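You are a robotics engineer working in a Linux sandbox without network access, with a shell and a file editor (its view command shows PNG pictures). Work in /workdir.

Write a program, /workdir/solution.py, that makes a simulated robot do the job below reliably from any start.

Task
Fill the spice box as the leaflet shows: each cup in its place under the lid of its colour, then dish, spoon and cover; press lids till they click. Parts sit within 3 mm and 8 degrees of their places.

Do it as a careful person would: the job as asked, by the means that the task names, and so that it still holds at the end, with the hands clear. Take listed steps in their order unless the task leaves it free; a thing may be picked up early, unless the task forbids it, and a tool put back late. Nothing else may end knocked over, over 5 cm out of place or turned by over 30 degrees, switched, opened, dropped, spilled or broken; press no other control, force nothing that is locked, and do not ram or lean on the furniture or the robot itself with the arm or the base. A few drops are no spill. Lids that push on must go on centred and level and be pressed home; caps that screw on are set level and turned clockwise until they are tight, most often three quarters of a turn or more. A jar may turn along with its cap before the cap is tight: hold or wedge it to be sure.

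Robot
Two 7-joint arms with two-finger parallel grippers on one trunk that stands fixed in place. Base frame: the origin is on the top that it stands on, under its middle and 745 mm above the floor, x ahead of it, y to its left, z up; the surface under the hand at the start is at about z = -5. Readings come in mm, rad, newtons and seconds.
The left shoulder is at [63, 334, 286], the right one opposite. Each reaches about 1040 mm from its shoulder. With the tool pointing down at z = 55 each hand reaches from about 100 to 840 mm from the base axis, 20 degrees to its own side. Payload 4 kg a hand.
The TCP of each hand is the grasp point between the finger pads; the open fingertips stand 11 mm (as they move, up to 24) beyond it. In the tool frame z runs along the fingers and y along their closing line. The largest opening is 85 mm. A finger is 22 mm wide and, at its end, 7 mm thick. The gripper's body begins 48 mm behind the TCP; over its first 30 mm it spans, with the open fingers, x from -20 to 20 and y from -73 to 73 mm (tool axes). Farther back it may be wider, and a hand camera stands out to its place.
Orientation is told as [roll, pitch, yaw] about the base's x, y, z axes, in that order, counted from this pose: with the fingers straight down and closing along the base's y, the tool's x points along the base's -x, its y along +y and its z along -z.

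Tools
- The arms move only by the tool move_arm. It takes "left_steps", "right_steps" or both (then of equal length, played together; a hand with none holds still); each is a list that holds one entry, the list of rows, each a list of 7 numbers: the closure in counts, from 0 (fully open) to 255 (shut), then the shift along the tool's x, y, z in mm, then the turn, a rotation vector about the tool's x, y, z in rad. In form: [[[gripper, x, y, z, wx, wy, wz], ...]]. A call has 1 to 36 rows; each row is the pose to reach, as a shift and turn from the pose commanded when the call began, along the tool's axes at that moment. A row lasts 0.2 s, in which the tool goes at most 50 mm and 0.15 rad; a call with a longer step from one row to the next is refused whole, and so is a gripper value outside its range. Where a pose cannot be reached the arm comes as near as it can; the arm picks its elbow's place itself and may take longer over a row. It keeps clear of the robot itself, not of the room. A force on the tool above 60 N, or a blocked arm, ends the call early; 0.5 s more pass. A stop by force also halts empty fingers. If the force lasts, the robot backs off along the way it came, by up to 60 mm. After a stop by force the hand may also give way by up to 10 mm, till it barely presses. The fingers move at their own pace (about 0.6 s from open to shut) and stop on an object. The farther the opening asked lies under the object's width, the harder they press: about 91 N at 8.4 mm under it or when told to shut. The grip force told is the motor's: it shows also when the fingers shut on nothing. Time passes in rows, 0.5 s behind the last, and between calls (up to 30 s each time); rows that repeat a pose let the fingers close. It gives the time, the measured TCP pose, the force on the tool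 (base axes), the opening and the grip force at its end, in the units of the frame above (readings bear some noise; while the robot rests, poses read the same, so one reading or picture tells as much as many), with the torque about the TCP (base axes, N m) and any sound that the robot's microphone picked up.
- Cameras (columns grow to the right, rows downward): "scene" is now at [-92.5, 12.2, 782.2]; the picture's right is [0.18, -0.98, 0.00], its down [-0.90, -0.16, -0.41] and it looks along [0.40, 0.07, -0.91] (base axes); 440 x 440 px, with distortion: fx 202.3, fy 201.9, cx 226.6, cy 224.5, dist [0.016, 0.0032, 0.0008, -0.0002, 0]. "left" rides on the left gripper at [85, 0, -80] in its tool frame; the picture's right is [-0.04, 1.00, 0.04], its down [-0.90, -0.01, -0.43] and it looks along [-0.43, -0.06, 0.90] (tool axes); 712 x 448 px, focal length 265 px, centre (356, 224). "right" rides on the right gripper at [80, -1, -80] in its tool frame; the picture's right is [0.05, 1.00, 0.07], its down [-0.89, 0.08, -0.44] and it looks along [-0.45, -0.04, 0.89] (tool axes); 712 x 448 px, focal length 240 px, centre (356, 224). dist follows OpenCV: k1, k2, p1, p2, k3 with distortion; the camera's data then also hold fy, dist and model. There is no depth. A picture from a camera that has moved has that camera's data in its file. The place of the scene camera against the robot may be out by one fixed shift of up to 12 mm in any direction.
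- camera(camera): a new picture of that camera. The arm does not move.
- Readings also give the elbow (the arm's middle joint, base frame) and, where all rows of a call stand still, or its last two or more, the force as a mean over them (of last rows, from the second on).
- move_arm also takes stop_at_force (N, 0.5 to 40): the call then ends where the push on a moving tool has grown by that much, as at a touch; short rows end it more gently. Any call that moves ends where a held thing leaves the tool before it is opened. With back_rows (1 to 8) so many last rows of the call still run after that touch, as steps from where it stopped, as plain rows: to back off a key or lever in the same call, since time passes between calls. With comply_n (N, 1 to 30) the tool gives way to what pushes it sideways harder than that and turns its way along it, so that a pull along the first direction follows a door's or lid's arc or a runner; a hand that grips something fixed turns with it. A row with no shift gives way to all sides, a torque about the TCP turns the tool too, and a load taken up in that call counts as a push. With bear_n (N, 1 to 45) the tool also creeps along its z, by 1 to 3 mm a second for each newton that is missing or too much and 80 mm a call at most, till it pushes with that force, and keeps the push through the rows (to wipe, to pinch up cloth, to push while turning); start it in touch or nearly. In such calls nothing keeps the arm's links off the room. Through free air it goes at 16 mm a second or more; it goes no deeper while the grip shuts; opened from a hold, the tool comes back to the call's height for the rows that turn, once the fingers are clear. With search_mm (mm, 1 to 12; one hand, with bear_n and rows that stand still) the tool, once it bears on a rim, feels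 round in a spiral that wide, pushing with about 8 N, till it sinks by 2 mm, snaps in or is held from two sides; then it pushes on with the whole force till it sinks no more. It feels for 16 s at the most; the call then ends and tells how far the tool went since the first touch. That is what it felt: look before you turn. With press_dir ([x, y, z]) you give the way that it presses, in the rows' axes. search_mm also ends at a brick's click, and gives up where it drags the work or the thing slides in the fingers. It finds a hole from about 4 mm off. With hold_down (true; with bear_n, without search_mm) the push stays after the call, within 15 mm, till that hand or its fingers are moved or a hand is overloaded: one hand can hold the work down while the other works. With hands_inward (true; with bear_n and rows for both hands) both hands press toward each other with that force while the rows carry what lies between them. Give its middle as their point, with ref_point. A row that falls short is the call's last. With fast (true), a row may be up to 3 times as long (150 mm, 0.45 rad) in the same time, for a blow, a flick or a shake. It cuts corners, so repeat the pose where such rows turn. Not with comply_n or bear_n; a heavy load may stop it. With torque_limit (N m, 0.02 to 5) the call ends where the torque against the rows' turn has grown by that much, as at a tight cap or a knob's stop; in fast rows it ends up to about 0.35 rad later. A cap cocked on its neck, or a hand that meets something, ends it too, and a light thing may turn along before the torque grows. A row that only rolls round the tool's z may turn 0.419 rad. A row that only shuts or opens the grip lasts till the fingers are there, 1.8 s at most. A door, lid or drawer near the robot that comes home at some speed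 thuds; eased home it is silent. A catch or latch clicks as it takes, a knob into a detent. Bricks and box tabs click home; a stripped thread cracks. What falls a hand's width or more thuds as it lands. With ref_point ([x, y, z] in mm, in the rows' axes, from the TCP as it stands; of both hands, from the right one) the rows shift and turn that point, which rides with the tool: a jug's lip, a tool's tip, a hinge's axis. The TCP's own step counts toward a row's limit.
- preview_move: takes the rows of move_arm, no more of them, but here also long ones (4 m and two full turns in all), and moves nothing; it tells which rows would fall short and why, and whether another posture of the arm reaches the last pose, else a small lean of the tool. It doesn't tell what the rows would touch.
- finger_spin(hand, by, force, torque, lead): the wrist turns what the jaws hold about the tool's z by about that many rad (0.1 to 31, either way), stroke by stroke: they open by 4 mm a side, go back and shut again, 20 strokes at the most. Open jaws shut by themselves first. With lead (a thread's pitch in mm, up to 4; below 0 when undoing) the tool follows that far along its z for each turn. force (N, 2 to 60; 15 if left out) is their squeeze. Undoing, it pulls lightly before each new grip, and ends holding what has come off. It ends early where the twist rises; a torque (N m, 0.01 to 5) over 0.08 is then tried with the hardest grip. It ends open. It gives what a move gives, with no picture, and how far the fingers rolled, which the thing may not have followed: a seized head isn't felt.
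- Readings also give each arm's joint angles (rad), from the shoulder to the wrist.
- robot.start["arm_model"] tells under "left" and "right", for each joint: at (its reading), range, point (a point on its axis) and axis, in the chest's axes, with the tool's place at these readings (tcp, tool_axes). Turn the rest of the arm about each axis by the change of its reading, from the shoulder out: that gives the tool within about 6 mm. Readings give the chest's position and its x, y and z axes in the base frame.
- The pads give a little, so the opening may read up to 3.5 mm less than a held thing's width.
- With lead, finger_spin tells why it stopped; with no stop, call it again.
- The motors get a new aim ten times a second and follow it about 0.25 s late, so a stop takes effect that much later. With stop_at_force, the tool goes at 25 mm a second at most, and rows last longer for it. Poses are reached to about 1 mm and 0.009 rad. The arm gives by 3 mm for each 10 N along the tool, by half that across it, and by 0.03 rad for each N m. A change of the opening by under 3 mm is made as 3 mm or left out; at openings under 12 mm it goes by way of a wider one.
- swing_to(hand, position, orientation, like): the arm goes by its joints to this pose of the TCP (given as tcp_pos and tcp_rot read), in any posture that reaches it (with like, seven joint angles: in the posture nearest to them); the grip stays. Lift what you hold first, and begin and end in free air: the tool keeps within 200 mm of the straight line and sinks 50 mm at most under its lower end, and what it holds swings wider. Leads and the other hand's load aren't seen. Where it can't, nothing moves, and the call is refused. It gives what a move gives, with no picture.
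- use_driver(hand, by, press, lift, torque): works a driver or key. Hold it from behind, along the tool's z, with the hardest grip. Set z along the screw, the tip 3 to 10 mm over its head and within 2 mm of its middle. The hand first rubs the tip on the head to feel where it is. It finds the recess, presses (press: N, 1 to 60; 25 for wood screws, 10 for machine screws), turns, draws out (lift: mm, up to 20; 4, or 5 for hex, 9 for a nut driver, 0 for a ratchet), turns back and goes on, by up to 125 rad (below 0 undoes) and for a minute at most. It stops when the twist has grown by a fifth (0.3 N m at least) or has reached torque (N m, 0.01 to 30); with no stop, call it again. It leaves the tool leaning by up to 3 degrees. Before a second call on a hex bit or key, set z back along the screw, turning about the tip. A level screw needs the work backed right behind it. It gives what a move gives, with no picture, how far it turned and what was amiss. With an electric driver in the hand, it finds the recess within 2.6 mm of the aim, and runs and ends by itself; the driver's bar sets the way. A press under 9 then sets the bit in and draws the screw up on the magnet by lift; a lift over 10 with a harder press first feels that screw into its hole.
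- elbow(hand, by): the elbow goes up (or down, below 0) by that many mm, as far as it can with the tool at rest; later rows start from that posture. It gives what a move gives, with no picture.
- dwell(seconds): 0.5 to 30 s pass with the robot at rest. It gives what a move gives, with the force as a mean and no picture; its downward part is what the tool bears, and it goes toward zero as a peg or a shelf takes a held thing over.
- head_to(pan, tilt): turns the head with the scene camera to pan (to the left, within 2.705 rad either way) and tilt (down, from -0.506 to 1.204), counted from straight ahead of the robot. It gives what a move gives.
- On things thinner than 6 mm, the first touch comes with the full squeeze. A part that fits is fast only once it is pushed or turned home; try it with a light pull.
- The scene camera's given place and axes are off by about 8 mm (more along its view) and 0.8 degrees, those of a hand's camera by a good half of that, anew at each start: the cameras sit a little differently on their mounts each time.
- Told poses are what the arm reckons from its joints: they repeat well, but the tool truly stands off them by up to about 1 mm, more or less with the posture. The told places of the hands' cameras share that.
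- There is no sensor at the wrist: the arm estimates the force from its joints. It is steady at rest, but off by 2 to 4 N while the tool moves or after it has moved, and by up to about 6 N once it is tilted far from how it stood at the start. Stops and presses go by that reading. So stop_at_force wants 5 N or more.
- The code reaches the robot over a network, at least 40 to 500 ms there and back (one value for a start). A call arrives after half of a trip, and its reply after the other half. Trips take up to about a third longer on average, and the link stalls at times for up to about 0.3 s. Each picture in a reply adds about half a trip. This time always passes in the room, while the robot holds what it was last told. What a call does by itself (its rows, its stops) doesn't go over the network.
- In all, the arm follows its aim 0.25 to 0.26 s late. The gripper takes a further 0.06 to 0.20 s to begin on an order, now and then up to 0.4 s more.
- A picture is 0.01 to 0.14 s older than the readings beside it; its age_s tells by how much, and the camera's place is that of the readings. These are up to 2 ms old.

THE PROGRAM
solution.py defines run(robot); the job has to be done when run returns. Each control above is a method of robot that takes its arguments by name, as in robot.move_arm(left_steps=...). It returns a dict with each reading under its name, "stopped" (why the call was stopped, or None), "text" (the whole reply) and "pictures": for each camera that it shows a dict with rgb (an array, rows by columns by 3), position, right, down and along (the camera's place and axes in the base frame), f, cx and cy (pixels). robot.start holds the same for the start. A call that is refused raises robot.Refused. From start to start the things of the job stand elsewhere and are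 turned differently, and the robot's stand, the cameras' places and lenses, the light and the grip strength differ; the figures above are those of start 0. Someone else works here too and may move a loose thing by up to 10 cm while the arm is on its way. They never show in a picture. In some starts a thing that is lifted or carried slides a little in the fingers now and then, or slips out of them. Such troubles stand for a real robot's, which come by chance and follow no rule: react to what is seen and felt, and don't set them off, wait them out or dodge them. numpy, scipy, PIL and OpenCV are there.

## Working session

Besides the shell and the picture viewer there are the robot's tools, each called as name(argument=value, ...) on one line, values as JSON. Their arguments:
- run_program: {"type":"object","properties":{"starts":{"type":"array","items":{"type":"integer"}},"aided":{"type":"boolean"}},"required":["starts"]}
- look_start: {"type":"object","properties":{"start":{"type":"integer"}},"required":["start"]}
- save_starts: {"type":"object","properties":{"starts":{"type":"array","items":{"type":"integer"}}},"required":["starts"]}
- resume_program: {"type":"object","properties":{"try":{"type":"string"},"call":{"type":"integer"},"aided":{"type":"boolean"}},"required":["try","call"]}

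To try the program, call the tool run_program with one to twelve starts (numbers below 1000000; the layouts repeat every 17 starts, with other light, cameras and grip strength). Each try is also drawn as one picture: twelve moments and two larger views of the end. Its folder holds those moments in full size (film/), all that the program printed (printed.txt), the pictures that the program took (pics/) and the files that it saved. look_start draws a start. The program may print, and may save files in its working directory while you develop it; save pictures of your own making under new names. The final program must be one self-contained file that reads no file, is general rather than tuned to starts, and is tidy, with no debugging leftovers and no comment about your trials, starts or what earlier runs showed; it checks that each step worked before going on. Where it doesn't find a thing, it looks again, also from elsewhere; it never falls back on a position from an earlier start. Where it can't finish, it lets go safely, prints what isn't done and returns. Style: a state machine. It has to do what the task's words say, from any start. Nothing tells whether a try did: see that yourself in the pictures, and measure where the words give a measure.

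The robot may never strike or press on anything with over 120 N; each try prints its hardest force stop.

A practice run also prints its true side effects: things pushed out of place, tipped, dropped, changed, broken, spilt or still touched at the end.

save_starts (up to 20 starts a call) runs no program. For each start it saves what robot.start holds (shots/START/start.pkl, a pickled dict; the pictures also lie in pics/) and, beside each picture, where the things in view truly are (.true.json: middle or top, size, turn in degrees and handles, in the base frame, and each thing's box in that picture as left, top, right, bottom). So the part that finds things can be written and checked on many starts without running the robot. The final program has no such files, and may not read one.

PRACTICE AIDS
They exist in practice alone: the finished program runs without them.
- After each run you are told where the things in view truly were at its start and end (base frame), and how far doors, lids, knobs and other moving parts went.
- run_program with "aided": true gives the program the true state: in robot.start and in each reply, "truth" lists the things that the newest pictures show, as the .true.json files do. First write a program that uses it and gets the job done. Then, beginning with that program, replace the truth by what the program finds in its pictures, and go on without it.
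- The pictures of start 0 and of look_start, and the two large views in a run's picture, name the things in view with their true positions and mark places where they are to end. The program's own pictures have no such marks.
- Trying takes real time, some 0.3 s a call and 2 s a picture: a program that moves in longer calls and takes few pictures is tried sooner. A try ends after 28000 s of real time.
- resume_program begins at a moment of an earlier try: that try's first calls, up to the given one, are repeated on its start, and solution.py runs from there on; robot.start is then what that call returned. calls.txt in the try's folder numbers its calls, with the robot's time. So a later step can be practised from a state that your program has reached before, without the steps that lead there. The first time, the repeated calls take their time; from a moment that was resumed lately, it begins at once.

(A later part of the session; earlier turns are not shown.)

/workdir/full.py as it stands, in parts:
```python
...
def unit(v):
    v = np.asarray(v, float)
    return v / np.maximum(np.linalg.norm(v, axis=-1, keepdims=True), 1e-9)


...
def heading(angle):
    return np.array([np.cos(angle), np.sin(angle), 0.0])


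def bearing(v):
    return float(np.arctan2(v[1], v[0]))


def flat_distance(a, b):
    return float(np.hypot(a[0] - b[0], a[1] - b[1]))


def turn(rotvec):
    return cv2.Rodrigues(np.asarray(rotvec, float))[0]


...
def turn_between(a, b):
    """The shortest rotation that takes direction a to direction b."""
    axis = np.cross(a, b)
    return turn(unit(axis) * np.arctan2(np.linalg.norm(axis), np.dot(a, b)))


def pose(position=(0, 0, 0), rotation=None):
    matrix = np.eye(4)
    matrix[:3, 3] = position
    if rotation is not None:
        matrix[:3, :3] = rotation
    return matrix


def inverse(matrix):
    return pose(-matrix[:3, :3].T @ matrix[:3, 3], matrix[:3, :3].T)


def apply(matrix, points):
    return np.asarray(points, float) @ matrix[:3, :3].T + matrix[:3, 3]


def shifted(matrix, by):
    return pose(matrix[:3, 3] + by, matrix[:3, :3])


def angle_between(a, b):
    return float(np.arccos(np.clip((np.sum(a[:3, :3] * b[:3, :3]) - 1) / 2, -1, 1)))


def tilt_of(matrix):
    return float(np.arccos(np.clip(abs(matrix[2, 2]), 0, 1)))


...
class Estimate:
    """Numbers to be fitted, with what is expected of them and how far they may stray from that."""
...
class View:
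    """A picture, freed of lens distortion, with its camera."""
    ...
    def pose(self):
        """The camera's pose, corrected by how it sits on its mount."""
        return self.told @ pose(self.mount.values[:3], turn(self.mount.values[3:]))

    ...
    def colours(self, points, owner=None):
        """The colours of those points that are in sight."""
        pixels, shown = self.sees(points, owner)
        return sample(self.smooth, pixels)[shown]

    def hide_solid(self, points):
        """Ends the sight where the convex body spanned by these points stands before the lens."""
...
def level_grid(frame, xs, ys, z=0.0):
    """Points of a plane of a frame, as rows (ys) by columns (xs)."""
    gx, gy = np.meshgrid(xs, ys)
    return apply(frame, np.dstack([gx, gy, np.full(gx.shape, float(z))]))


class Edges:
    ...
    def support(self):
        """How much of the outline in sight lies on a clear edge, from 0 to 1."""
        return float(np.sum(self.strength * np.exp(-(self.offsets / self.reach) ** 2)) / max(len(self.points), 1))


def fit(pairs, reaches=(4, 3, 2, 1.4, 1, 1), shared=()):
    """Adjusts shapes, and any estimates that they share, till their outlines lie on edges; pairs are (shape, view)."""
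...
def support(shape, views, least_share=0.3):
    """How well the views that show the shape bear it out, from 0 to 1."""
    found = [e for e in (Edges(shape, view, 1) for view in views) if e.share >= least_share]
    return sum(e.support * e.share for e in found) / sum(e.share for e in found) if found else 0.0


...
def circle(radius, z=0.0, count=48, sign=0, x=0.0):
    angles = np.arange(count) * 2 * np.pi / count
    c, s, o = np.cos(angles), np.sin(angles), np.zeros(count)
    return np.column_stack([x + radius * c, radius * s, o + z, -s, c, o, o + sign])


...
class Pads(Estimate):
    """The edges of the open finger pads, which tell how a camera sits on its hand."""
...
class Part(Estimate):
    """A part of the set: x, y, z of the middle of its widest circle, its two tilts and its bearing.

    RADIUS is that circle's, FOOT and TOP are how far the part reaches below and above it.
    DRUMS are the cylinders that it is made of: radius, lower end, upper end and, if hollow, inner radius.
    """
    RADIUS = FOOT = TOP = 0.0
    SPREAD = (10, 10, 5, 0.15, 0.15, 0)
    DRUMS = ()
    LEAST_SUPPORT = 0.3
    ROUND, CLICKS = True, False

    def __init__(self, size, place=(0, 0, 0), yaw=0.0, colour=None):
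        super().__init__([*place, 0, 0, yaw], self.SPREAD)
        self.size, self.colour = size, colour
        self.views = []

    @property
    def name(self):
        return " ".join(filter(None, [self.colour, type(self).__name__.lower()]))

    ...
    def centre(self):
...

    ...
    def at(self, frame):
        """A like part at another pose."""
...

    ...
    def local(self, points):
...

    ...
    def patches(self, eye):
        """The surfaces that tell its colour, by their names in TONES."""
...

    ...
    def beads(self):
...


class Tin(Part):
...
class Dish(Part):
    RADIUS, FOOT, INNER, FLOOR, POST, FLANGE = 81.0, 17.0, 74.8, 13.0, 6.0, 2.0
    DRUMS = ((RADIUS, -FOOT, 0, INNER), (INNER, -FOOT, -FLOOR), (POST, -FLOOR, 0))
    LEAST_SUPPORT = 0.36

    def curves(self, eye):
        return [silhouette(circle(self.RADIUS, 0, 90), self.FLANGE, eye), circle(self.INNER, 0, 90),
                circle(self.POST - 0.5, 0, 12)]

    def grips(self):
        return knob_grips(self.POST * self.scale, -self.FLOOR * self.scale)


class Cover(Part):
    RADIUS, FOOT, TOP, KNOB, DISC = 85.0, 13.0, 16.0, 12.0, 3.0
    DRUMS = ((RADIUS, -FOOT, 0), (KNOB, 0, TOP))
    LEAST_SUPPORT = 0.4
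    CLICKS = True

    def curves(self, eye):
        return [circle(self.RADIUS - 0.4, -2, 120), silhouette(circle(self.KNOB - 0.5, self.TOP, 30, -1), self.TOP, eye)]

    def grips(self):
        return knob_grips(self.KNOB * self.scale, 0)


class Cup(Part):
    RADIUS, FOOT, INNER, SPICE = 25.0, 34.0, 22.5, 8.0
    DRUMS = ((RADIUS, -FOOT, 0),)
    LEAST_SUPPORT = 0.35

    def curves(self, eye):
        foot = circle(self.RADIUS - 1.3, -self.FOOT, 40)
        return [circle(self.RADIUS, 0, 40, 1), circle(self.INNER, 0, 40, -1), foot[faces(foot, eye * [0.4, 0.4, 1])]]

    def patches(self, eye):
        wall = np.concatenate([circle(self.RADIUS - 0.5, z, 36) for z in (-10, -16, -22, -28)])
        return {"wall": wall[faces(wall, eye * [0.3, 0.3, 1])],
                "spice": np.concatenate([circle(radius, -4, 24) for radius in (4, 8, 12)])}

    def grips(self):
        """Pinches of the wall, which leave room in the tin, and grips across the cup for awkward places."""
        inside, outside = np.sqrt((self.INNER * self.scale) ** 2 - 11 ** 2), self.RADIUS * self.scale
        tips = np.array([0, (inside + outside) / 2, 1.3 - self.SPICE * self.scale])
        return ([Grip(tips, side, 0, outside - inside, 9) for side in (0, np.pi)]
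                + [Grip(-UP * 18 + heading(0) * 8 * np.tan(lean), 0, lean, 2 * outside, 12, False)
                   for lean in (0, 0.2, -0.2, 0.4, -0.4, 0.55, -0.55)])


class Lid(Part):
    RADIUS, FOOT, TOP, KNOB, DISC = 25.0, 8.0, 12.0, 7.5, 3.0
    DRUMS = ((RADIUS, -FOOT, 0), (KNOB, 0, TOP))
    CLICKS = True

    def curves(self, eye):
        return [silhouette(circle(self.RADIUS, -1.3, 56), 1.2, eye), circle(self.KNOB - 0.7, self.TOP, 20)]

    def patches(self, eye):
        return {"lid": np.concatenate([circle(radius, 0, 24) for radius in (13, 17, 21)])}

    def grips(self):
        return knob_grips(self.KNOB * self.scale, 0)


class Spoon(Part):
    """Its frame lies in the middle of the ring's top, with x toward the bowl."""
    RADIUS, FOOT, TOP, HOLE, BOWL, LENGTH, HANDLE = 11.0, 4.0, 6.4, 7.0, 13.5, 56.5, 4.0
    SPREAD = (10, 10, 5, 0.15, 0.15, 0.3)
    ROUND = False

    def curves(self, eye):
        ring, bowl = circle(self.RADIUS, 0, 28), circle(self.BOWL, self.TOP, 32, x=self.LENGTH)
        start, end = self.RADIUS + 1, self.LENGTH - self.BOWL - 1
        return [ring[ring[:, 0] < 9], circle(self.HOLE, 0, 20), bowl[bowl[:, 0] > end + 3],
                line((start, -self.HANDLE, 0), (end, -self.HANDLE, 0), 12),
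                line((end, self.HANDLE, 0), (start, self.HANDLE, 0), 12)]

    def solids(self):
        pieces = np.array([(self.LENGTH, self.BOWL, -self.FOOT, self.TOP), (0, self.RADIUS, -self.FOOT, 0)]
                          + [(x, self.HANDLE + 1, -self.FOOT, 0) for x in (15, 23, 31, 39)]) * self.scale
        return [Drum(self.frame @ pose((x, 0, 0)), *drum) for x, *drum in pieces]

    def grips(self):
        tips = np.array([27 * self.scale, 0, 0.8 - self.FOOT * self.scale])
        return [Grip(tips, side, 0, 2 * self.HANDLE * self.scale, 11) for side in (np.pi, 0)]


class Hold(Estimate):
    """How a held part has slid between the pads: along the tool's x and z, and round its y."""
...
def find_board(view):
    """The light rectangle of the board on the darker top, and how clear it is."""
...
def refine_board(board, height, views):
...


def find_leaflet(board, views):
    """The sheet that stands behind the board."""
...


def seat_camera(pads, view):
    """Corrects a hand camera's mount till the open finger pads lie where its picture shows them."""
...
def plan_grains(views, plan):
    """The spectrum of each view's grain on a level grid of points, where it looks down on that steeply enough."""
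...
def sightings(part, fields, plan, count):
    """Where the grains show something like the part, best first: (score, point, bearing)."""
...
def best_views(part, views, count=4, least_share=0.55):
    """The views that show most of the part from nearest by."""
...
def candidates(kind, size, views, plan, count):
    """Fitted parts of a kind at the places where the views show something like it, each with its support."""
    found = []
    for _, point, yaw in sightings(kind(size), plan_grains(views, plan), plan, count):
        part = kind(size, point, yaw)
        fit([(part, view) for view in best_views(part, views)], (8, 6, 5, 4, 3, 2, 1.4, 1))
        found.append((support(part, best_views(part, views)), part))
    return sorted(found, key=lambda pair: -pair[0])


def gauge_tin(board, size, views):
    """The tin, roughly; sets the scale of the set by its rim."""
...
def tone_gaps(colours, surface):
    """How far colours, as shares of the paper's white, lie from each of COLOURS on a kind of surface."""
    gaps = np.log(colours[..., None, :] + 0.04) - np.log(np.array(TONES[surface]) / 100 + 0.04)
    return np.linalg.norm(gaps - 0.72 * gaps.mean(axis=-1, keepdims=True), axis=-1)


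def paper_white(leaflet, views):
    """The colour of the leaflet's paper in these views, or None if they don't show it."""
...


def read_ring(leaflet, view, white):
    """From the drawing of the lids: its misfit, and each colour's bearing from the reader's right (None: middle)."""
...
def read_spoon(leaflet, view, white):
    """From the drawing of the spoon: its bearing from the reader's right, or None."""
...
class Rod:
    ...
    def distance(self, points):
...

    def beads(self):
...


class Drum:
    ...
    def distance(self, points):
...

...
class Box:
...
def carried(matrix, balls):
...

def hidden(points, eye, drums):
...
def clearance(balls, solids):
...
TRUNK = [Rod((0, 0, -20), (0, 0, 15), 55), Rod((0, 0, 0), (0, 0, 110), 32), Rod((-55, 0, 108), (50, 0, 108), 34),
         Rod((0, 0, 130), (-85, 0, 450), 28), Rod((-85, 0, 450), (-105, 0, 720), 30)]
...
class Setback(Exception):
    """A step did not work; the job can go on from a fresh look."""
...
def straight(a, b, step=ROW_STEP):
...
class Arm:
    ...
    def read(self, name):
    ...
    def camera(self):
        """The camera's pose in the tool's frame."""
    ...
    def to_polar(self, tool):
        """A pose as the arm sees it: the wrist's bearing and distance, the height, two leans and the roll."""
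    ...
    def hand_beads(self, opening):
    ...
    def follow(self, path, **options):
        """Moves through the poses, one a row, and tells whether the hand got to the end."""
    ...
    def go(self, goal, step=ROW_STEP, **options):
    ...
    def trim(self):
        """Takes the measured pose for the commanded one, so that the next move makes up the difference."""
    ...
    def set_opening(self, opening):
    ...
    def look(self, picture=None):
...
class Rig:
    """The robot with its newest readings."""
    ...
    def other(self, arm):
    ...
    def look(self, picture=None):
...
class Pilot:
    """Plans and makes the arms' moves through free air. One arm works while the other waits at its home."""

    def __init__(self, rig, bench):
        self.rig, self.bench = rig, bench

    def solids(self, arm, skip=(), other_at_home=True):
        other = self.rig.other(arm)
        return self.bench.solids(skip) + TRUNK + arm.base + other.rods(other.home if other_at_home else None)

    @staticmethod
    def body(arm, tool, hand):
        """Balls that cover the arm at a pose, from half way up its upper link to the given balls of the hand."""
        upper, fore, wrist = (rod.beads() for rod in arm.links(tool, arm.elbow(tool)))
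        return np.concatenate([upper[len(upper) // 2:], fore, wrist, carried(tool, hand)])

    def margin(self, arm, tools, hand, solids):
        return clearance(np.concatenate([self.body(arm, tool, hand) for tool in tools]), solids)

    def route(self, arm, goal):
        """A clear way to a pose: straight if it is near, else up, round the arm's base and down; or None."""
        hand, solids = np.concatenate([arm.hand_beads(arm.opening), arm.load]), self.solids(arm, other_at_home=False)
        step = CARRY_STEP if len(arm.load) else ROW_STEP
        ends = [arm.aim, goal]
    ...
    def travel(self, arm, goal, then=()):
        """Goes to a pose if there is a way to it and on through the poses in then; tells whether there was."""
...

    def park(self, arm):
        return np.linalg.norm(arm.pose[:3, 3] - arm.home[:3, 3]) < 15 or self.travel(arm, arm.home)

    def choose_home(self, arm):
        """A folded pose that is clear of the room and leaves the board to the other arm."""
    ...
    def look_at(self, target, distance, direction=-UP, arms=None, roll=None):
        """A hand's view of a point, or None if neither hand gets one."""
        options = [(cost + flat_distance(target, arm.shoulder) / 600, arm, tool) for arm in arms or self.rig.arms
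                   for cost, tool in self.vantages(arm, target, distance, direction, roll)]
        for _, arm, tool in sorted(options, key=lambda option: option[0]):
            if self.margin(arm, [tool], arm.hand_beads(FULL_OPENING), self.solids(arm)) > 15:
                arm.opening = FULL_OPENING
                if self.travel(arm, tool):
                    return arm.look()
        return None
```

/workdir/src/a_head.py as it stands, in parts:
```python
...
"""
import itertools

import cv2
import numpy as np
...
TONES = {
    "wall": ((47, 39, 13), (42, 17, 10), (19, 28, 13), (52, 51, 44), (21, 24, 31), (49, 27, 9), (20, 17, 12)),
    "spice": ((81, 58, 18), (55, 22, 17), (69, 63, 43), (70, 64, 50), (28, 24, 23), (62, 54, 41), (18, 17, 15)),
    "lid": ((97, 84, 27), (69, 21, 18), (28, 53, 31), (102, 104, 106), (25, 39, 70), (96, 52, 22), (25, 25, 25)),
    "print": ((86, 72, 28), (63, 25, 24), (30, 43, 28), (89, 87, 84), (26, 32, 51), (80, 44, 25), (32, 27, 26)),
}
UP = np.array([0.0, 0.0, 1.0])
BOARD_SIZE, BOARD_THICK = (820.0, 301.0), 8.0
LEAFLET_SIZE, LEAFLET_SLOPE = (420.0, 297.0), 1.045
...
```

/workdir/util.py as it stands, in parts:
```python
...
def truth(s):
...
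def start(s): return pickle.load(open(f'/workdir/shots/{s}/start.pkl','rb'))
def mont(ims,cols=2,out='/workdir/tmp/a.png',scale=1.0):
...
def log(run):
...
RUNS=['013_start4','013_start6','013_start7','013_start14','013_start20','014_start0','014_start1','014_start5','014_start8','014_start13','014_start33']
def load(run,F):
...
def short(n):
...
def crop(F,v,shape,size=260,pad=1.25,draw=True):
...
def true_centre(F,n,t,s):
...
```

```bash
cd /workdir && python - <<'E'
def sub(path, old, new):
    s=open(path).read(); assert s.count(old)==1,(path,old,s.count(old)); open(path,'w').write(s.replace(old,new))
sub('src/e_find.py','''np.log(colours[..., None, :] + 0.04) - np.log(np.array(TONES[surface]) / 100 + 0.04)
    return np.linalg.norm(gaps - 0.72''','''np.log(colours[..., None, :] + 0.15) - np.log(np.array(TONES[surface]) / 100 + 0.15)
    return np.linalg.norm(gaps - 0.75''')
sub('src/e_find.py','''        found.append((support(part, best_views(part, views)), part))''','''        part.views = best_views(part, views)
        found.append((support(part, part.views), part))''')
sub('src/d_shapes.py','''    DRUMS are the cyl''','''    DIP is how far it sinks, on being fitted, past the first rim that it could meet.
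    DRUMS are the cyl''')
sub('src/d_shapes.py','''RADIUS = FOOT = TOP = 0.0''','''RADIUS = FOOT = TOP = DIP = 0.0''')
sub('src/d_shapes.py','''    ROUND, CLICKS = True, False
''','''    ROUND, CLICKS = True, False
    COLOURS = (None,)
''')
sub('src/d_shapes.py','POST, FLANGE = 81.0, 17.0, 74.8, 13.0, 6.0, 2.0','POST, FLANGE, DIP = 81.0, 17.0, 74.8, 13.0, 6.0, 2.0, 15.0')
sub('src/d_shapes.py','KNOB, DISC = 85.0, 13.0, 16.0, 12.0, 3.0','KNOB, DISC, DIP = 85.0, 13.0, 16.0, 12.0, 3.0, 10.0')
sub('src/d_shapes.py','SPICE = 25.0, 34.0, 22.5, 8.0','SPICE, DIP = 25.0, 34.0, 22.5, 8.0, 34.0')
sub('src/d_shapes.py','LEAST_SUPPORT = 0.35\n','LEAST_SUPPORT = 0.35\n    COLOURS = COLOURS\n')
sub('src/d_shapes.py','''KNOB, DISC = 25.0, 8.0, 12.0, 7.5, 3.0
    DRUMS = ((RADIUS, -FOOT, 0), (KNOB, 0, TOP))
''','''KNOB, DISC, DIP = 25.0, 8.0, 12.0, 7.5, 3.0, 5.0
    DRUMS = ((RADIUS, -FOOT, 0), (KNOB, 0, TOP))
    COLOURS = COLOURS
''')
sub('src/d_shapes.py','HANDLE = 11.0, 4.0, 6.4, 7.0, 13.5, 56.5, 4.0','HANDLE, DIP = 11.0, 4.0, 6.4, 7.0, 13.5, 56.5, 4.0, 13.0')
sub('src/i_pilot.py','return arm.look()','return self.bench.note(arm.look())')
sub('src/a_head.py','import itertools\n','import itertools\nfrom collections import namedtuple\n')
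E
cat > src/h_bench.py <<'E'


# ---------------------------------------------------------------- what is known

class Bench:
    """What is known of the room, of the set's parts, and of where the leaflet wants them."""

    def __init__(self, board):
        self.board, self.leaflet = board, None
        self.size = Estimate([1.0], [0.05])
        self.whites = {}
        self.bearings = {}
        self.parts = {}
        self.last_seen = {}
        self.fitted = []

    @property
    def tin(self):
        return self.parts["tin"]

    @property
    def box_top(self):
        """The part by which the box is seen from above."""
        return self.parts[next((name for name in ("cover", "dish") if name in self.fitted), "tin")]

    @property
    def ceiling(self):
        """The height above which hands and loads travel."""
        return max([self.board.values[2] + 70] + [part.centre[2] + part.TOP for part in self.parts.values()]) + 15

    def solids(self, skip=()):
        frame, far = self.board.frame, 3000
        bounds = [Box(frame, (WORK_ZONE[0], -far, -far), (far, far, far)),
                  Box(frame, (-far, WORK_ZONE[1], -far), (far, far, far)),
                  Box(frame, (-far, -far, -far), (far, -WORK_ZONE[2], far))]
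        if self.leaflet is None:
            return bounds + [Box(frame, (-far, -far, -far), (far, far, 90)),
                             Box(frame @ pose((165, 0, 0), turn([0, -0.96, 0])), (0, -280, -300), (335, 320, 0))]
        sheet, board = np.array(LEAFLET_SIZE) / 2 + 4, self.board.values[4:] / 2
        room = [Box(frame, (-far, -far, -far), (far, far, -BOARD_THICK)), Box(frame, (*-board, -far), (*board, 0)),
                Box(self.leaflet.frame, (*-sheet, -300), (*sheet, 4))]
        return bounds + room + [solid for name, part in self.parts.items() if name not in skip for solid in part.solids()]

    def steps(self):
        """The names of the parts to be fitted, step by step; within a step their order is free."""
        ring = sorted((c for c in COLOURS if self.bearings.get(c) is not None), key=self.bearings.get)
        middle = [c for c in COLOURS if c not in ring]
        return [[f"{c} cup" for c in middle], [f"{c} cup" for c in ring], [f"{c} lid" for c in middle + ring],
                ["dish"], ["spoon"], ["cover"]]

    def undone(self):
        steps = [[name for name in step if name not in self.fitted] for step in self.steps()]
        return [step for step in steps if step]

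    def slot(self, colour):
        """Where the middle of the rim of that colour's cup belongs."""
        angle = self.bearings[colour]
        return self.tin.place((0 if angle is None else Tin.RING * heading(angle)) + UP * (Cup.FOOT - Tin.FLOOR))

    def place_of(self, part):
        """The pose in which a part belongs."""
        if isinstance(part, Cup):
            return pose(self.slot(part.colour))
        below, rise = {Lid: (f"{part.colour} cup", Lid.DISC), Dish: ("tin", Dish.FLANGE),
                       Spoon: ("dish", Spoon.FOOT - Dish.FLOOR), Cover: ("dish", Cover.DISC)}[type(part)]
        return pose(self.parts[below].centre + UP * rise * part.scale, turn(UP * self.bearings.get(part.name, 0.0)))

    def aim_for(self, part):
        """Its place; for a cup, moved a little to where the wall and the other cups leave it most room."""
        place = self.place_of(part)
        if not isinstance(part, Cup):
            return place
        shifts = level_grid(pose(), *[np.linspace(-1.2, 1.2, 13)] * 2).reshape(-1, 3)
        others = [self.parts[f"{c} cup"].centre if f"{c} cup" in self.fitted else self.slot(c)
                  for c in COLOURS if c != part.colour]
        spans = np.linalg.norm((place[:3, 3] + shifts[:, None] - [self.tin.centre, *others])[..., :2], axis=2)
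        room = np.minimum((Tin.INNER - Cup.RADIUS) * part.scale - spans[:, 0],
                          spans[:, 1:].min(axis=1) - 2 * Cup.RADIUS * part.scale)
        return shifted(place, shifts[np.argmax(room - 0.3 * np.linalg.norm(shifts, axis=1))])

    def in_place(self, part):
        place = self.place_of(part)
        askew = tilt_of(part.frame) if part.ROUND else angle_between(part.frame, place)
        return (flat_distance(part.centre, place[:3, 3]) < PLACE_LIMIT and abs(part.centre[2] - place[2, 3]) < 3
                and askew < TURN_LIMIT)

    def note(self, view):
        """Tells a view which parts stand in it."""
        view.screens = {name: part.solids()[0] for name, part in self.parts.items()}
        return view

    def forget(self, name):
        self.last_seen[name] = self.parts.pop(name).centre

    def colour_gaps(self, part):
        """How far the part's looks lie from each colour that its kind comes in."""
        seen = {}
        for view in part.views:
            for surface, patch in part.patches(part.local(view.eye)).items():
                seen.setdefault(surface, []).extend(view.colours(part.place(patch[:, :3]), part) / self.whites[view.mount])
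        gaps = [tone_gaps(np.median(colours, axis=0), surface) for surface, colours in seen.items() if len(colours) > 15]
        return np.mean(gaps, axis=0) if gaps else np.zeros(len(part.COLOURS))

    def may_be_real(self, part, quality):
        """Whether a sighting is clear enough, rests on something, and is not better explained by a known part."""
        solids = self.solids() + TRUNK
        core = beads(part.place([[0, 0, -part.FOOT / 2]]), 0)
        rivals = [known for known in self.parts.values()
                  if flat_distance(known.centre, part.centre) < part.RADIUS / 2 and abs(known.RADIUS - part.RADIUS) < 5]
        return (quality >= part.LEAST_SUPPORT and clearance(core, solids) > -3 and clearance(part.beads(), solids) < 6
                and all(support(known, part.views) < quality for known in rivals))

    def take_stock(self, views, xs, ys, levels=(-2,)):
        """Looks for the missing parts in a region of the board's frame, resting at these heights over the board."""
        for kind in (Cover, Dish, Spoon, Cup, Lid):
            wanted = [i for i, c in enumerate(kind.COLOURS) if kind(self.size, colour=c).name not in self.parts]
            seen = []
            for level in levels if wanted else ():
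                plan = level_grid(self.board.frame, np.arange(*xs, 2), np.arange(*ys, 2), level + kind.FOOT * self.tin.scale)
                seen += candidates(kind, self.size, [self.note(view) for view in views], plan, 4 + 2 * len(kind.COLOURS))
            found = []
            for quality, part in sorted(seen, key=lambda pair: -pair[0]):
                if self.may_be_real(part, quality) and all(flat_distance(part.centre, p.centre) > 30 for _, p in found):
                    found.append((quality, part))
            if found:
                gaps = np.array([self.colour_gaps(part) for _, part in found])
                costs = (3 * gaps - 2 * gaps.min(axis=1, keepdims=True) - [[quality] for quality, _ in found])[:, wanted]
                for row, column in zip(*linear_sum_assignment(np.minimum(costs, -0.15))):
                    if costs[row, column] < -0.15:
                        part = found[row][1]
                        part.colour = kind.COLOURS[wanted[column]]
                        self.parts[part.name] = part

    def confirm(self, part, view):
        """Refits a loose part with a new view; tells whether that shows it about where it was thought to be."""
        trial = part.at(part.frame)
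        trial.views = [view]
        fit([(trial, view)], (7, 5, 4, 3, 2, 1.4, 1))
        gaps = self.colour_gaps(trial)
        if support(trial, [view]) < part.LEAST_SUPPORT or gaps[part.COLOURS.index(part.colour)] > gaps.min() + 0.15:
            return False
        moved = np.linalg.norm(np.cross(trial.centre - part.centre, unit(view.eye - part.centre))) > 3
        part.views = [view] + ([] if moved else best_views(part, part.views, 3))
        part.frame = trial.frame
        fit([(part, seen) for seen in [view] + part.views], (3, 2, 1.4, 1))
        return True

    def shift_box(self, by):
        for name in ["tin"] + self.fitted:
            self.parts[name].frame = shifted(self.parts[name].frame, by)

    def confirm_box(self, view):
        """Refits the box, and the open cups in it, with a new view; tells whether that shows it where it was."""
        top = self.box_top.at(self.box_top.frame)
        top.spread = np.array([5, 5, 0.1, 0, 0, 0])
        fit([(top, view)], (4, 3, 2, 1.4, 1, 1))
        if support(top, [view], 0.15) < 0.25:
            return False
        self.shift_box(top.centre - self.box_top.centre)
        for colour in COLOURS:
            if f"{colour} cup" in self.fitted and f"{colour} lid" not in self.fitted:
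                self.refit_level(self.parts[f"{colour} cup"], view)
        return True

    @staticmethod
    def refit_level(part, view):
        """Refits where a part stands, if the view shows it well; it is known to stand level at its height."""
        trial = part.at(part.frame)
        trial.spread[2:5] = 0
        fit([(trial, view)], (3, 2, 1.4, 1, 1))
        if support(trial, [view], 0.4) >= part.LEAST_SUPPORT:
            part.frame = trial.frame
E
cat > src/j_plan.py <<'E'


# ---------------------------------------------------------------- planning a transfer

Stance = namedtuple("Stance", "cost tool")
Transfer = namedtuple("Transfer", "part arm grip pick put spot")


def backed_off(tool, by):
    """A pose drawn back as nearly upward as the planes of the pads allow."""
    return shifted(tool, by * unit(UP - tool[:3, 1] * tool[2, 1]))


class Planner:
    """Chooses the arm, the grip and the poses for moving a part: to its place, or else to a free spot on the way."""

    def __init__(self, pilot):
        self.pilot, self.bench, self.arms = pilot, pilot.bench, pilot.rig.arms

    def overlook(self, tool, part):
        """The pose from which the hand sees both what it holds and where it will set that down."""
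        return shifted(tool, UP * (self.bench.ceiling - part.beads()[:, 2].min()) - 30 * heading(bearing(tool[:3, 0])))

    def stances(self, arm, part, grip, putting):
        """The clear poses, cheapest first, in which an arm takes or leaves a part that stands like this one."""
        solids = self.pilot.solids(arm, skip=[part.name])
        solids = [s for s in solids if not isinstance(s, Drum) or s.distance(part.centre) < 220]
        screens = [known.solids()[0] for name, known in self.bench.parts.items() if name != part.name]
        hand = arm.hand_beads(grip.release if putting else grip.opening)
        rim = part.place(circle(part.RADIUS, 0, 16)[:, :3])
        yaws = bearing(part.frame[2]) + np.arange(0, 2 * np.pi, np.pi / 12) if part.ROUND else [0.0]
        drops = (0.0, Cup.SPICE * part.scale) if putting and grip.for_fitting and isinstance(part, Cup) else (0.0,)
        found = []
        for drop, yaw in itertools.product(drops, yaws):
            tool = shifted(part.frame @ pose(rotation=turn(UP * yaw)) @ grip.tool, UP * drop)
            above = self.overlook(tool, part) if putting else backed_off(tool, HOVER)
            ease = min(arm.ease(tool), arm.ease(above)) if tool[2, 2] < -0.45 else 0
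            if ease > 0:
                margin = self.pilot.margin(arm, [backed_off(tool, 1.5), backed_off(tool, 20), above], hand, solids)
                if margin >= 1:
                    unseen = hidden(rim, apply(above, arm.camera[:3, 3]), screens).mean()
                    cost = 6 / min(margin, 12) + 15 / (ease + 5) + 3 * unseen + 0.2 * abs(arm.to_polar(tool)[5]) + drop
                    found.append(Stance(cost + 8 * abs(grip.lean) + 3 * (not grip.for_fitting), tool))
        return sorted(found, key=lambda stance: stance.cost)

    def best_transfer(self, part, picks, goal, spot=None):
        """The cheapest way to bring a part, from one of these picks, to stand like goal."""
        options = []
        for (arm, grip), takes in picks.items():
            puts = self.stances(arm, goal, grip, True) if takes and (grip.for_fitting or spot is not None) else []
            for take, put in itertools.product(takes[:12], puts[:12]):
                roll = abs(arm.to_polar(take.tool)[5] - arm.to_polar(put.tool)[5])
                cost = take.cost + put.cost + (0.15 + 2 * abs(grip.lean)) * roll + 0.7 * self.pilot.is_home(arm)
                options.append((cost, Transfer(part, arm, grip, take.tool, put.tool, spot)))
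        return min(options, key=lambda option: option[0])[1] if options else None

    def free_spots(self, part):
        """Level poses on the board or before it, well clear of all else; those handiest for both arms come first."""
        board, solids = self.bench.board, self.bench.solids([part.name]) + TRUNK
        reach = np.hypot(*(part.at(pose()).beads()[:, :2].T)).max()
        spots = []
        for x, y in itertools.product(np.arange(-300, 130, 30), np.arange(-390, 400, 30)):
            point = apply(board.frame, (x, y, 0))
            inset = board.inset(point)
            space = np.concatenate([circle(r, 1, 16)[:, :3] for r in np.arange(reach + 28, 0, -18)]) + point
            level = point - UP * BOARD_THICK * (inset < 0)
            if (abs(inset) > reach + 8 and flat_distance(point, part.centre) > 40
                    and clearance(beads(space + level - point, 0), solids) > 0):
                spots.append(pose(level + UP * part.FOOT * part.scale, turn(UP * part.values[5])))
        return sorted(spots, key=lambda spot: max(abs(flat_distance(spot[:3, 3], arm.shoulder) - 470) for arm in self.arms))

    def picks(self, part, grips):
        return {(arm, grip): self.stances(arm, part, grip, False) for arm in self.arms for grip in grips}

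    def plan(self, part):
        """The next transfer that gets a part nearer to being fitted, or None."""
        goal, grips = part.at(self.bench.place_of(part)), [grip for grip in part.grips() if grip.for_fitting]
        direct = self.best_transfer(part, self.picks(part, grips), goal)
        if direct:
            return direct
        finishes = [(arm, grip) for arm in self.arms for grip in grips if self.stances(arm, goal, grip, True)]
        picks = self.picks(part, part.grips())
        for spot in self.free_spots(part)[:25] if any(picks.values()) else ():
            if any(self.stances(arm, part.at(spot), grip, False) for arm, grip in finishes):
                relay = self.best_transfer(part, picks, part.at(spot), spot)
                if relay:
                    return relay
        return None
E
cat > src/k_job.py <<'E'


# ---------------------------------------------------------------- the job

class Job:
    """The state machine: each state is a method that does one thing, checks it, and returns the next state."""

    def __init__(self, robot):
        self.rig = Rig(robot)
        self.bench = self.pilot = self.planner = None
        self.pad_views = []
        self.transfer = self.hold = self.seat = None
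        self.setbacks = 0

    def run(self):
        state = self.prepare
        while state:
            try:
                state = state()
            except (Setback, self.rig.robot.Refused) as trouble:
                print(f"Setback in {state.__name__}: {trouble}")
                self.setbacks += 1
                state = self.recover if self.setbacks <= MOST_SETBACKS else self.finish

    @property
    def arm(self):
        return self.transfer.arm

    @property
    def part(self):
        return self.transfer.part

    # -------- getting to know the bench

    def prepare(self):
        """Finds how the hands' cameras sit and where the board lies, and clears the arms away."""
        pictures = self.rig.robot.start["pictures"]
        for arm in self.rig.arms:
            self.pad_views.append((Pads(arm.read("width")), View(pictures[arm.side], arm.mount, arm.pose)))
            seat_camera(*self.pad_views[-1])
        board, clearness = find_board(self.rig.look(pictures["scene"]))
        self.bench = Bench(board)
        self.pilot = Pilot(self.rig, self.bench)
        self.planner = Planner(self.pilot)
        self.first_views = [arm.look(pictures[arm.side]) for arm in self.rig.arms]
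        for arm in self.rig.arms:
            self.pilot.choose_home(arm)
        return self.survey

    def tour(self):
        """Views of the whole bench from above."""
        board, views = self.bench.board, []
        for arm in self.rig.arms:
            for spot in apply(board.frame, [(x, y, 0) for x, y in SURVEY_SPOTS]):
                if flat_distance(spot, arm.shoulder) < flat_distance(spot, self.rig.other(arm).shoulder):
                    views.append(self.pilot.look_at(spot, 330, arms=[arm]))
            for roll, y in ((-1.3, 90), (1.3, -90)):
                views.append(self.pilot.look_at(apply(board.frame, (20, y, 30)), 300, arms=[arm], roll=roll))
        return [view for view in views if view]

    def survey(self):
        """Finds the tin and the scale of the set, reads the leaflet, and finds the other parts."""
        bench, frame = self.bench, self.bench.board.frame
        views = self.first_views + self.tour()
        reading = self.pilot.look_at(apply(frame, (290, -30, 160)), 290, frame[:3, :3] @ [0.75, 0, -0.66])
        tin = gauge_tin(bench.board, bench.size, views)
        shared = [bench.size] + [arm.mount for arm in self.rig.arms]
        fit([(tin, view) for view in best_views(tin, views, 9)] + self.pad_views * 3, (8, 6, 5, 4, 3, 3, 2, 2, 1.4, 1), shared)
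        _, board = refine_board(bench.board, tin.centre[2] - Tin.FOOT * tin.scale, views)
        _, leaflet = find_leaflet(board, views[:2] + [views[-1], reading])
        bench.whites = {arm.mount: paper_white(leaflet, [view for view in views + [reading] if view.mount is arm.mount])
                        for arm in self.rig.arms}
        white = paper_white(leaflet, [reading])
        _, bearings = read_ring(leaflet, reading, white)
        bearings["spoon"] = read_spoon(leaflet, reading, white)
        right = bearing(leaflet.frame[:3, 0])
        bench.bearings = {name: None if angle is None else angle + right for name, angle in bearings.items()}
        bench.board, bench.leaflet, bench.parts = board, leaflet, {"tin": tin}
        bench.take_stock(views, *SURVEY_REGION)
        fit([(part, view) for part in bench.parts.values() for view in best_views(part, views, 6)] + self.pad_views * 3,
            (2, 1.4, 1, 1), shared)
        return self.choose

    def search(self):
        """Looks for the missing parts: round where they were last, else all over the bench."""
        bench = self.bench
        name = next(name for name in bench.undone()[0] if name not in bench.parts)
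        if name in bench.last_seen:
            x, y, _ = apply(inverse(bench.board.frame), bench.last_seen[name])
            views = [self.pilot.look_at(apply(bench.board.frame, (x, y, 20)), 290, roll=roll) for roll in (-0.9, 0.9)]
            bench.take_stock([view for view in views if view], (x - 230, x + 230), (y - 230, y + 230), (-2, 12, 26, 40))
        if name not in bench.parts:
            bench.take_stock(self.tour(), *SURVEY_REGION)
        if name not in bench.parts:
            raise Setback(f"the {name} is not to be seen")
        return self.choose

    # -------- moving one part

    def choose(self):
        """Plans the next transfer of the first step that is not done."""
        undone = self.bench.undone()
        if not undone:
            return self.finish
        for name in undone[0]:
            if name not in self.bench.parts:
                return self.search
            transfer = self.planner.plan(self.bench.parts[name])
            if transfer:
                self.transfer = transfer
                return self.approach
        raise Setback(f"no hand can get at the {undone[0][0]}")

    def approach(self):
        """Goes over the part and looks whether it is still there."""
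        arm, part, grip = self.arm, self.part, self.transfer.grip
        arm.opening = grip.opening
        if not self.pilot.travel(arm, backed_off(self.transfer.pick, HOVER), [self.transfer.pick]):
            raise Setback(f"the {arm.side} arm finds no way to the {part.name}")
        before = part.centre
        if not self.bench.confirm(part, self.bench.note(arm.look())):
            self.bench.forget(part.name)
            raise Setback(f"the {part.name} is no longer where it was")
        if np.linalg.norm(part.centre - before) > 5:
            raise Setback(f"the {part.name} lies a little off")
        return self.grasp

    def feel_to(self, goal, step):
        """Moves slowly till the hand is there or touches something; gives how far short of the goal it is."""
        way = unit(goal[:3, 3] - self.arm.aim[:3, 3])
        self.arm.go(goal, step, stop_at_force=TOUCH_FORCE)
        return float((goal[:3, 3] - self.arm.pose[:3, 3]) @ way)

    def grasp(self):
        """Lowers the fingers round the grip, shuts them and checks the width."""
        arm, part, grip = self.arm, self.part, self.transfer.grip
        tool = aligned(self.transfer.pick @ inverse(grip.tool), part) @ grip.tool
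        near = backed_off(tool, 20)
        arm.follow(straight(arm.aim, near, 16) + [near])
        arm.trim()
        if self.feel_to(tool, 3) > 2.5:
            raise Setback(f"the fingers met something on their way to the {part.name}")
        width = arm.set_opening(0)
        if not grip.width - 3.5 < width < grip.width + 2:
            raise Setback(f"the fingers shut to {width:.1f} mm on the {part.name}")
        self.hold = Hold(part, grip)
        self.bench.forget(part.name)
        arm.load = part.at(self.hold.frame).beads()
        return self.carry

    def carry(self):
        """Lifts the part and brings it over where it is to go."""
        arm, put = self.arm, self.transfer.put
        if not arm.go(backed_off(arm.aim, 15), 8):
            raise Setback(f"the {self.part.name} did not come up: {self.rig.readings['stopped']}")
        if not self.pilot.travel(arm, self.planner.overlook(put, self.part.at(put @ self.hold.frame)), [put]):
            raise Setback(f"the {arm.side} arm finds no way with the {self.part.name}")
        return self.line_up

    def line_up(self):
        """Sees how the part sits in the fingers and where the box stands, and lowers the part to just over its place."""
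        arm, part, bench, spot = self.arm, self.part, self.bench, self.transfer.spot
        view = bench.note(arm.look())
        planned = self.transfer.put @ inverse(self.transfer.grip.tool)
        drop = planned[2, 3] - bench.place_of(part)[2, 3] if spot is None else 0.0
        fit([(self.hold, view)], (5, 4, 3, 2, 1.4, 1, 0.7))
        if support(self.hold, [view], 0.15) < 0.2:
            raise Setback(f"the {part.name} is not seen in the fingers")
        arm.load = part.at(self.hold.frame).beads()
        view.hide_solid(apply(view.tool, arm.load[:, :3]))
        if spot is None and not bench.confirm_box(view):
            raise Setback("the tin is no longer where it was")
        goal = part.at(bench.aim_for(part) if spot is None else spot)
        self.seat = aligned(planned, goal) @ inverse(self.hold.frame)
        self.drop = 0.0
        if drop > 3:
            self.drop = goal.centre[2] + 1.2 - carried(self.seat, arm.hand_beads(self.transfer.grip.width))[:, 2].min()
        entry = shifted(self.seat, UP * (part.DIP * part.scale + 5))
        inward = (bench.tin.centre - goal.centre) * [0.1, 0.1, 0] * (spot is None)
        over = shifted(entry, inward + UP * max(0.0, arm.aim[2, 3] - entry[2, 3]))
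        corners = [arm.aim, over, shifted(entry, inward), entry]
        if not arm.follow([p for a, b in zip(corners, corners[1:]) for p in straight(a, b, 14)] + [entry]):
            raise Setback(f"the {part.name} was stopped over its place: {self.rig.readings['stopped']}")
        arm.trim()
        return self.set_down

    def set_down(self):
        """Lowers the part till it rests."""
        self.rig.sounds = ""
        self.free_force = self.arm.read("ft_force")[2]
        past = -self.drop if self.drop else 2.5
        high = self.feel_to(shifted(self.seat, -UP * past), 2.2) - max(past, 0)
        if self.part.CLICKS and self.transfer.spot is None:
            return self.press
        if high > 3:
            raise Setback(f"the {self.part.name} met something {high:.0f} mm over its place")
        return self.release

    def press(self):
        """Pushes a lid down, harder step by step, till it clicks."""
        arm = self.arm
        while not any(word in self.rig.sounds for word in ("snap", "click")):
            if arm.read("ft_force")[2] - self.free_force > PRESS_FORCE or arm.aim[2, 3] < self.seat[2, 3] - 25:
                raise Setback(f"the {self.part.name} does not click")
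            arm.follow([shifted(arm.aim, -UP * depth) for depth in (1, 2, 2, 2)])
        arm.go(shifted(arm.aim, UP * (arm.pose[2, 3] - arm.aim[2, 3])), 4)
        return self.release

    def release(self):
        """Opens the fingers and draws them up."""
        arm, part = self.arm, self.part
        part.frame, part.views = shifted(arm.pose @ self.hold.frame, -UP * self.drop), []
        arm.set_opening(self.transfer.grip.release)
        self.hold, arm.load = None, arm.load[:0]
        self.bench.parts[part.name] = part
        arm.follow(straight(arm.aim, shifted(arm.aim, UP * 14), 7)[:-1]
                   + straight(shifted(arm.aim, UP * 14), shifted(arm.aim, UP * 75), 22) + [shifted(arm.aim, UP * 75)])
        return self.inspect if self.transfer.spot is None else self.choose

    def inspect(self):
        """Looks whether the part sits in its place."""
        bench, part = self.bench, self.part
        view = bench.note(self.arm.look())
        if part.RADIUS < Tin.INNER:
            bench.confirm_box(view)
        if not bench.confirm(part, view):
            bench.forget(part.name)
            raise Setback(f"the {part.name} is not seen in its place")
        if not bench.in_place(part):
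            raise Setback(f"the {part.name} sits off its place")
        part.frame = pose([*part.centre[:2], bench.place_of(part)[2, 3]], turn(UP * part.values[5]))
        bench.refit_level(part, view)
        bench.fitted.append(part.name)
        self.setbacks = 0
        return self.choose

    # -------- trouble and the end

    def recover(self):
        return self.finish

    def finish(self):
        """Takes the hands away and tells how the job stands."""
        for arm in self.rig.arms:
            self.pilot.park(arm)
        undone = sum(self.bench.undone(), [])
        print(f"Not fitted: {', '.join(undone)}." if undone else "The spice box is filled and closed.")


def run(robot):
    Job(robot).run()
E
python - <<'E'
def sub(path, old, new):
    s=open(path).read(); assert s.count(old)==1,(path,old,s.count(old)); open(path,'w').write(s.replace(old,new))
sub('src/j_plan.py','''class Planner:''','''def aligned(frame, part):
    """The part's pose; for a round one, turned about its axis to lie nearest to the given frame."""
    return pose(part.centre, turn_between(frame[:3, 2], part.frame[:3, 2]) @ frame[:3, :3]) if part.ROUND else part.frame


class Planner:''')
sub('src/i_pilot.py','''    def park(self, arm):
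        return np.linalg.norm(arm.pose[:3, 3] - arm.home[:3, 3]) < 15 or self.travel(arm, arm.home)''','''    @staticmethod
    def is_home(arm):
        return np.linalg.norm(arm.pose[:3, 3] - arm.home[:3, 3]) < 15

    def park(self, arm):
        return self.is_home(arm) or self.travel(arm, arm.home)''')
open('src/a_head.py','a').write('''HOVER = 60.0
TOUCH_FORCE, PRESS_FORCE = 6.0, 42.0
PLACE_LIMIT, TURN_LIMIT = 2.5, np.radians(7)
MOST_SETBACKS = 8

# In the board's frame (x toward the leaflet, y to the left): how far ahead, left and right the arms may go,
# the spots that the hands look at, and the region in which parts are looked for.
WORK_ZONE = (350, 670, 900)
SURVEY_SPOTS = ((80, 380), (-200, 360), (-210, 110), (-210, -130), (-190, -370), (120, -360))
SURVEY_REGION = ((-420, 340), (-600, 600))
''')
E
sh build.sh; cat > t15.py <<'E'
from util import *
import full as F,time,sys
from full import *
for run in sys.argv[1:] or RUNS:
    L,rig,views,pads,T=load(run,F); s=T['spice tin']['size'][0]/162; t0=time.time()
    rig.readings=L[0][2]; board,q=find_board(rig.look(L[0][2]['pictures']['scene']))
    job=Job.__new__(Job); job.rig=rig; job.bench=b=Bench(board); job.pilot=Pilot(rig,b); job.planner=Planner(job.pilot); job.pad_views=pads
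    for a in rig.arms: job.pilot.choose_home(a)
    job.first_views=views[:2]; job.tour=lambda:views[2:-1]; job.pilot.look_at=lambda *a,**k:views[-1]
    job.survey(); t1=time.time(); T={**truth(int(run.split('start')[1])),**T}; err=[]; txt=''
    for n,t in T.items():
        K,c=true_centre(F,n,t,s)
        if K:
            p=b.parts.get(short(n))
            if p is None: txt+=f' MISSING {short(n)} {apply(inverse(b.board.frame),c).round()}'; continue
            e=(p.place([29.5,0,1.2]) if K is Spoon else p.place([0,0,(p.TOP-p.FOOT)/2]))-t['centre']; err.append(e)
            if np.linalg.norm(e)>2.5: txt+=f' {short(n)} {e.round(1)}'
    pl=''
    for n in sum(b.steps()[:2],[]):
        if n in b.parts:
            tr=job.planner.plan(b.parts[n]); pl+=' -' if not tr else f' {tr.arm.side[0]}{"R" if tr.spot is not None else ""}{tr.grip.lean or ""}'
    print(run,round(t1-t0),round(time.time()-t1),np.median(np.abs(err),0).round(1),txt,'|',pl)
E
python t15.py
```

```text
013_start4 19 5 [0.5 0.5 0.9]  MISSING white cup [-32. 416.  29.] yellow lid [-0.6  1.6  2.1] red lid [-0.9  1.8  2.7] blue lid [-0.7  1.1  2.9] orange lid [-1.3  1.   2.7] |  r l r l r l
013_start6 19 8 [0.3 0.3 0.7]  |  l l r l r rR-0.4 l
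013_start7 20 6 [0.6 0.3 0.7]  MISSING dish [ 25. 199.  17.] |  l r r l r r l
013_start14 18 6 [0.8 0.3 0.5]  MISSING black lid [-300. -275.   -0.] |  l r r r l l r
013_start20 17 6 [0.2 0.5 0.6]  MISSING red lid [ 102. -430.    7.] MISSING black lid [-264. -355.    0.] |  r r l r r l r
014_start0 17 6 [0.3 0.5 0.5]  MISSING green lid [-167. -151.    4.] |  r l r l r l lR-0.2
014_start1 19 6 [0.2 0.2 0.4]  |  r l r r l lR-0.4 l
014_start5 18 5 [0.3 0.5 1. ]  yellow cup [-0.2  2.5 -1.2] green cup [-1.3  1.  -2.9] MISSING white cup [ 81. 445.  37.] blue cup [-0.6  2.6 -1. ] orange cup [-1.3  2.5 -2.8] MISSING black lid [-213. -194.    1.] |  l r r r r l
014_start8 18 6 [0.7 0.7 0.5]  red cup [-1.4  0.2  2.3] |  r l r r l lR-0.2 l
014_start13 18 7 [0.2 0.6 0.3]  |  r l r l r rR-0.2 l
014_start33 19 5 [0.3 0.9 0.5]  red lid [-0.9 -0.9  2.4] |  l l l l l l lR0.4
```

```bash
cd /workdir && cat >> util.py <<'E'
def surveyed(run,F):
    L,rig,views,pads,T=load(run,F)
    rig.readings=L[0][2]; board,q=F.find_board(rig.look(L[0][2]['pictures']['scene']))
    job=F.Job.__new__(F.Job); job.rig=rig; job.bench=b=F.Bench(board); job.pilot=F.Pilot(rig,b); job.planner=F.Planner(job.pilot); job.pad_views=pads
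    for a in rig.arms: job.pilot.choose_home(a)
    job.first_views=views[:2]; job.tour=lambda:views[2:-1]; job.pilot.look_at=lambda *a,**k:views[-1]; job.setbacks=0
    job.survey(); T={**truth(int(run.split('start')[1])),**T}
    return job,b,views,T
E
cat > t16.py <<'E'
from util import *
import full as F,time,sys
from full import *
ims=[]
for run in ['013_start4','013_start7','013_start14','013_start20','014_start0','014_start5']:
    job,b,views,T=surveyed(run,F); s=b.tin.scale
    for n,t in T.items():
        K,c=true_centre(F,n,t,s)
        if K and short(n) not in b.parts:
            p=K(b.size,c); [b.note(v) for v in views]; fit([(p,v) for v in best_views(p,views)],(8,6,5,4,3,2,1.4,1)); p.views=best_views(p,views); q=support(p,p.views)
            plan=level_grid(b.board.frame,np.arange(-420,340,2),np.arange(-600,600,2),K.FOOT*s-2)
            sg=sightings(K(b.size),plan_grains(views,plan),plan,80); rank=[(i,round(flat_distance(x[1],c))) for i,x in enumerate(sg) if flat_distance(x[1],c)<25]
            print(run,n,t['tilt'],round(q,2),b.may_be_real(p,q),b.colour_gaps(p).round(2),(p.centre-c).round(1),rank)
            ims+=[crop(F,v,p,150,1.6) for v in p.views]+[np.zeros((150,150,3),np.uint8)]*(4-len(p.views))
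mont(ims,8)
E
python t16.py
```

```text
013_start4 white ginger cup 13 0.46 True [0.6  0.58 0.27 0.07 0.34 0.39 0.41] [-0.3  4.6 -1.1] [(23, 4)]
013_start7 inner dish 0 0.65 True [0.] [ 0.8 -0.2  0.3] [(0, 4)]
013_start14 black cup lid 0 0.49 True [0.82 0.74 0.37 0.48 0.55 0.82 0.02] [0.6 0.  0.3] [(7, 9)]
013_start20 red cup lid 20 0.47 True [0.6  0.05 0.93 0.82 1.2  0.35 0.71] [-0.4  0.6  0.4] [(8, 6)]
013_start20 black cup lid 0 0.65 True [0.79 0.74 0.35 0.41 0.54 0.8  0.06] [-0.7 -0.8  0.1] [(11, 7)]
014_start0 green cup lid 15 0.46 True [0.75 0.94 0.07 0.43 0.61 0.87 0.35] [-0.1 -0.8  0.8] [(5, 3)]
014_start5 white ginger cup 0 0.71 False [0.53 0.5  0.19 0.06 0.3  0.32 0.32] [-0.3  1.8 -0.8] [(5, 4)]
014_start5 black cup lid 0 0.52 True [0.8  0.73 0.36 0.43 0.55 0.8  0.04] [ 0.2 -0.2 -0.1] [(12, 8)]
```

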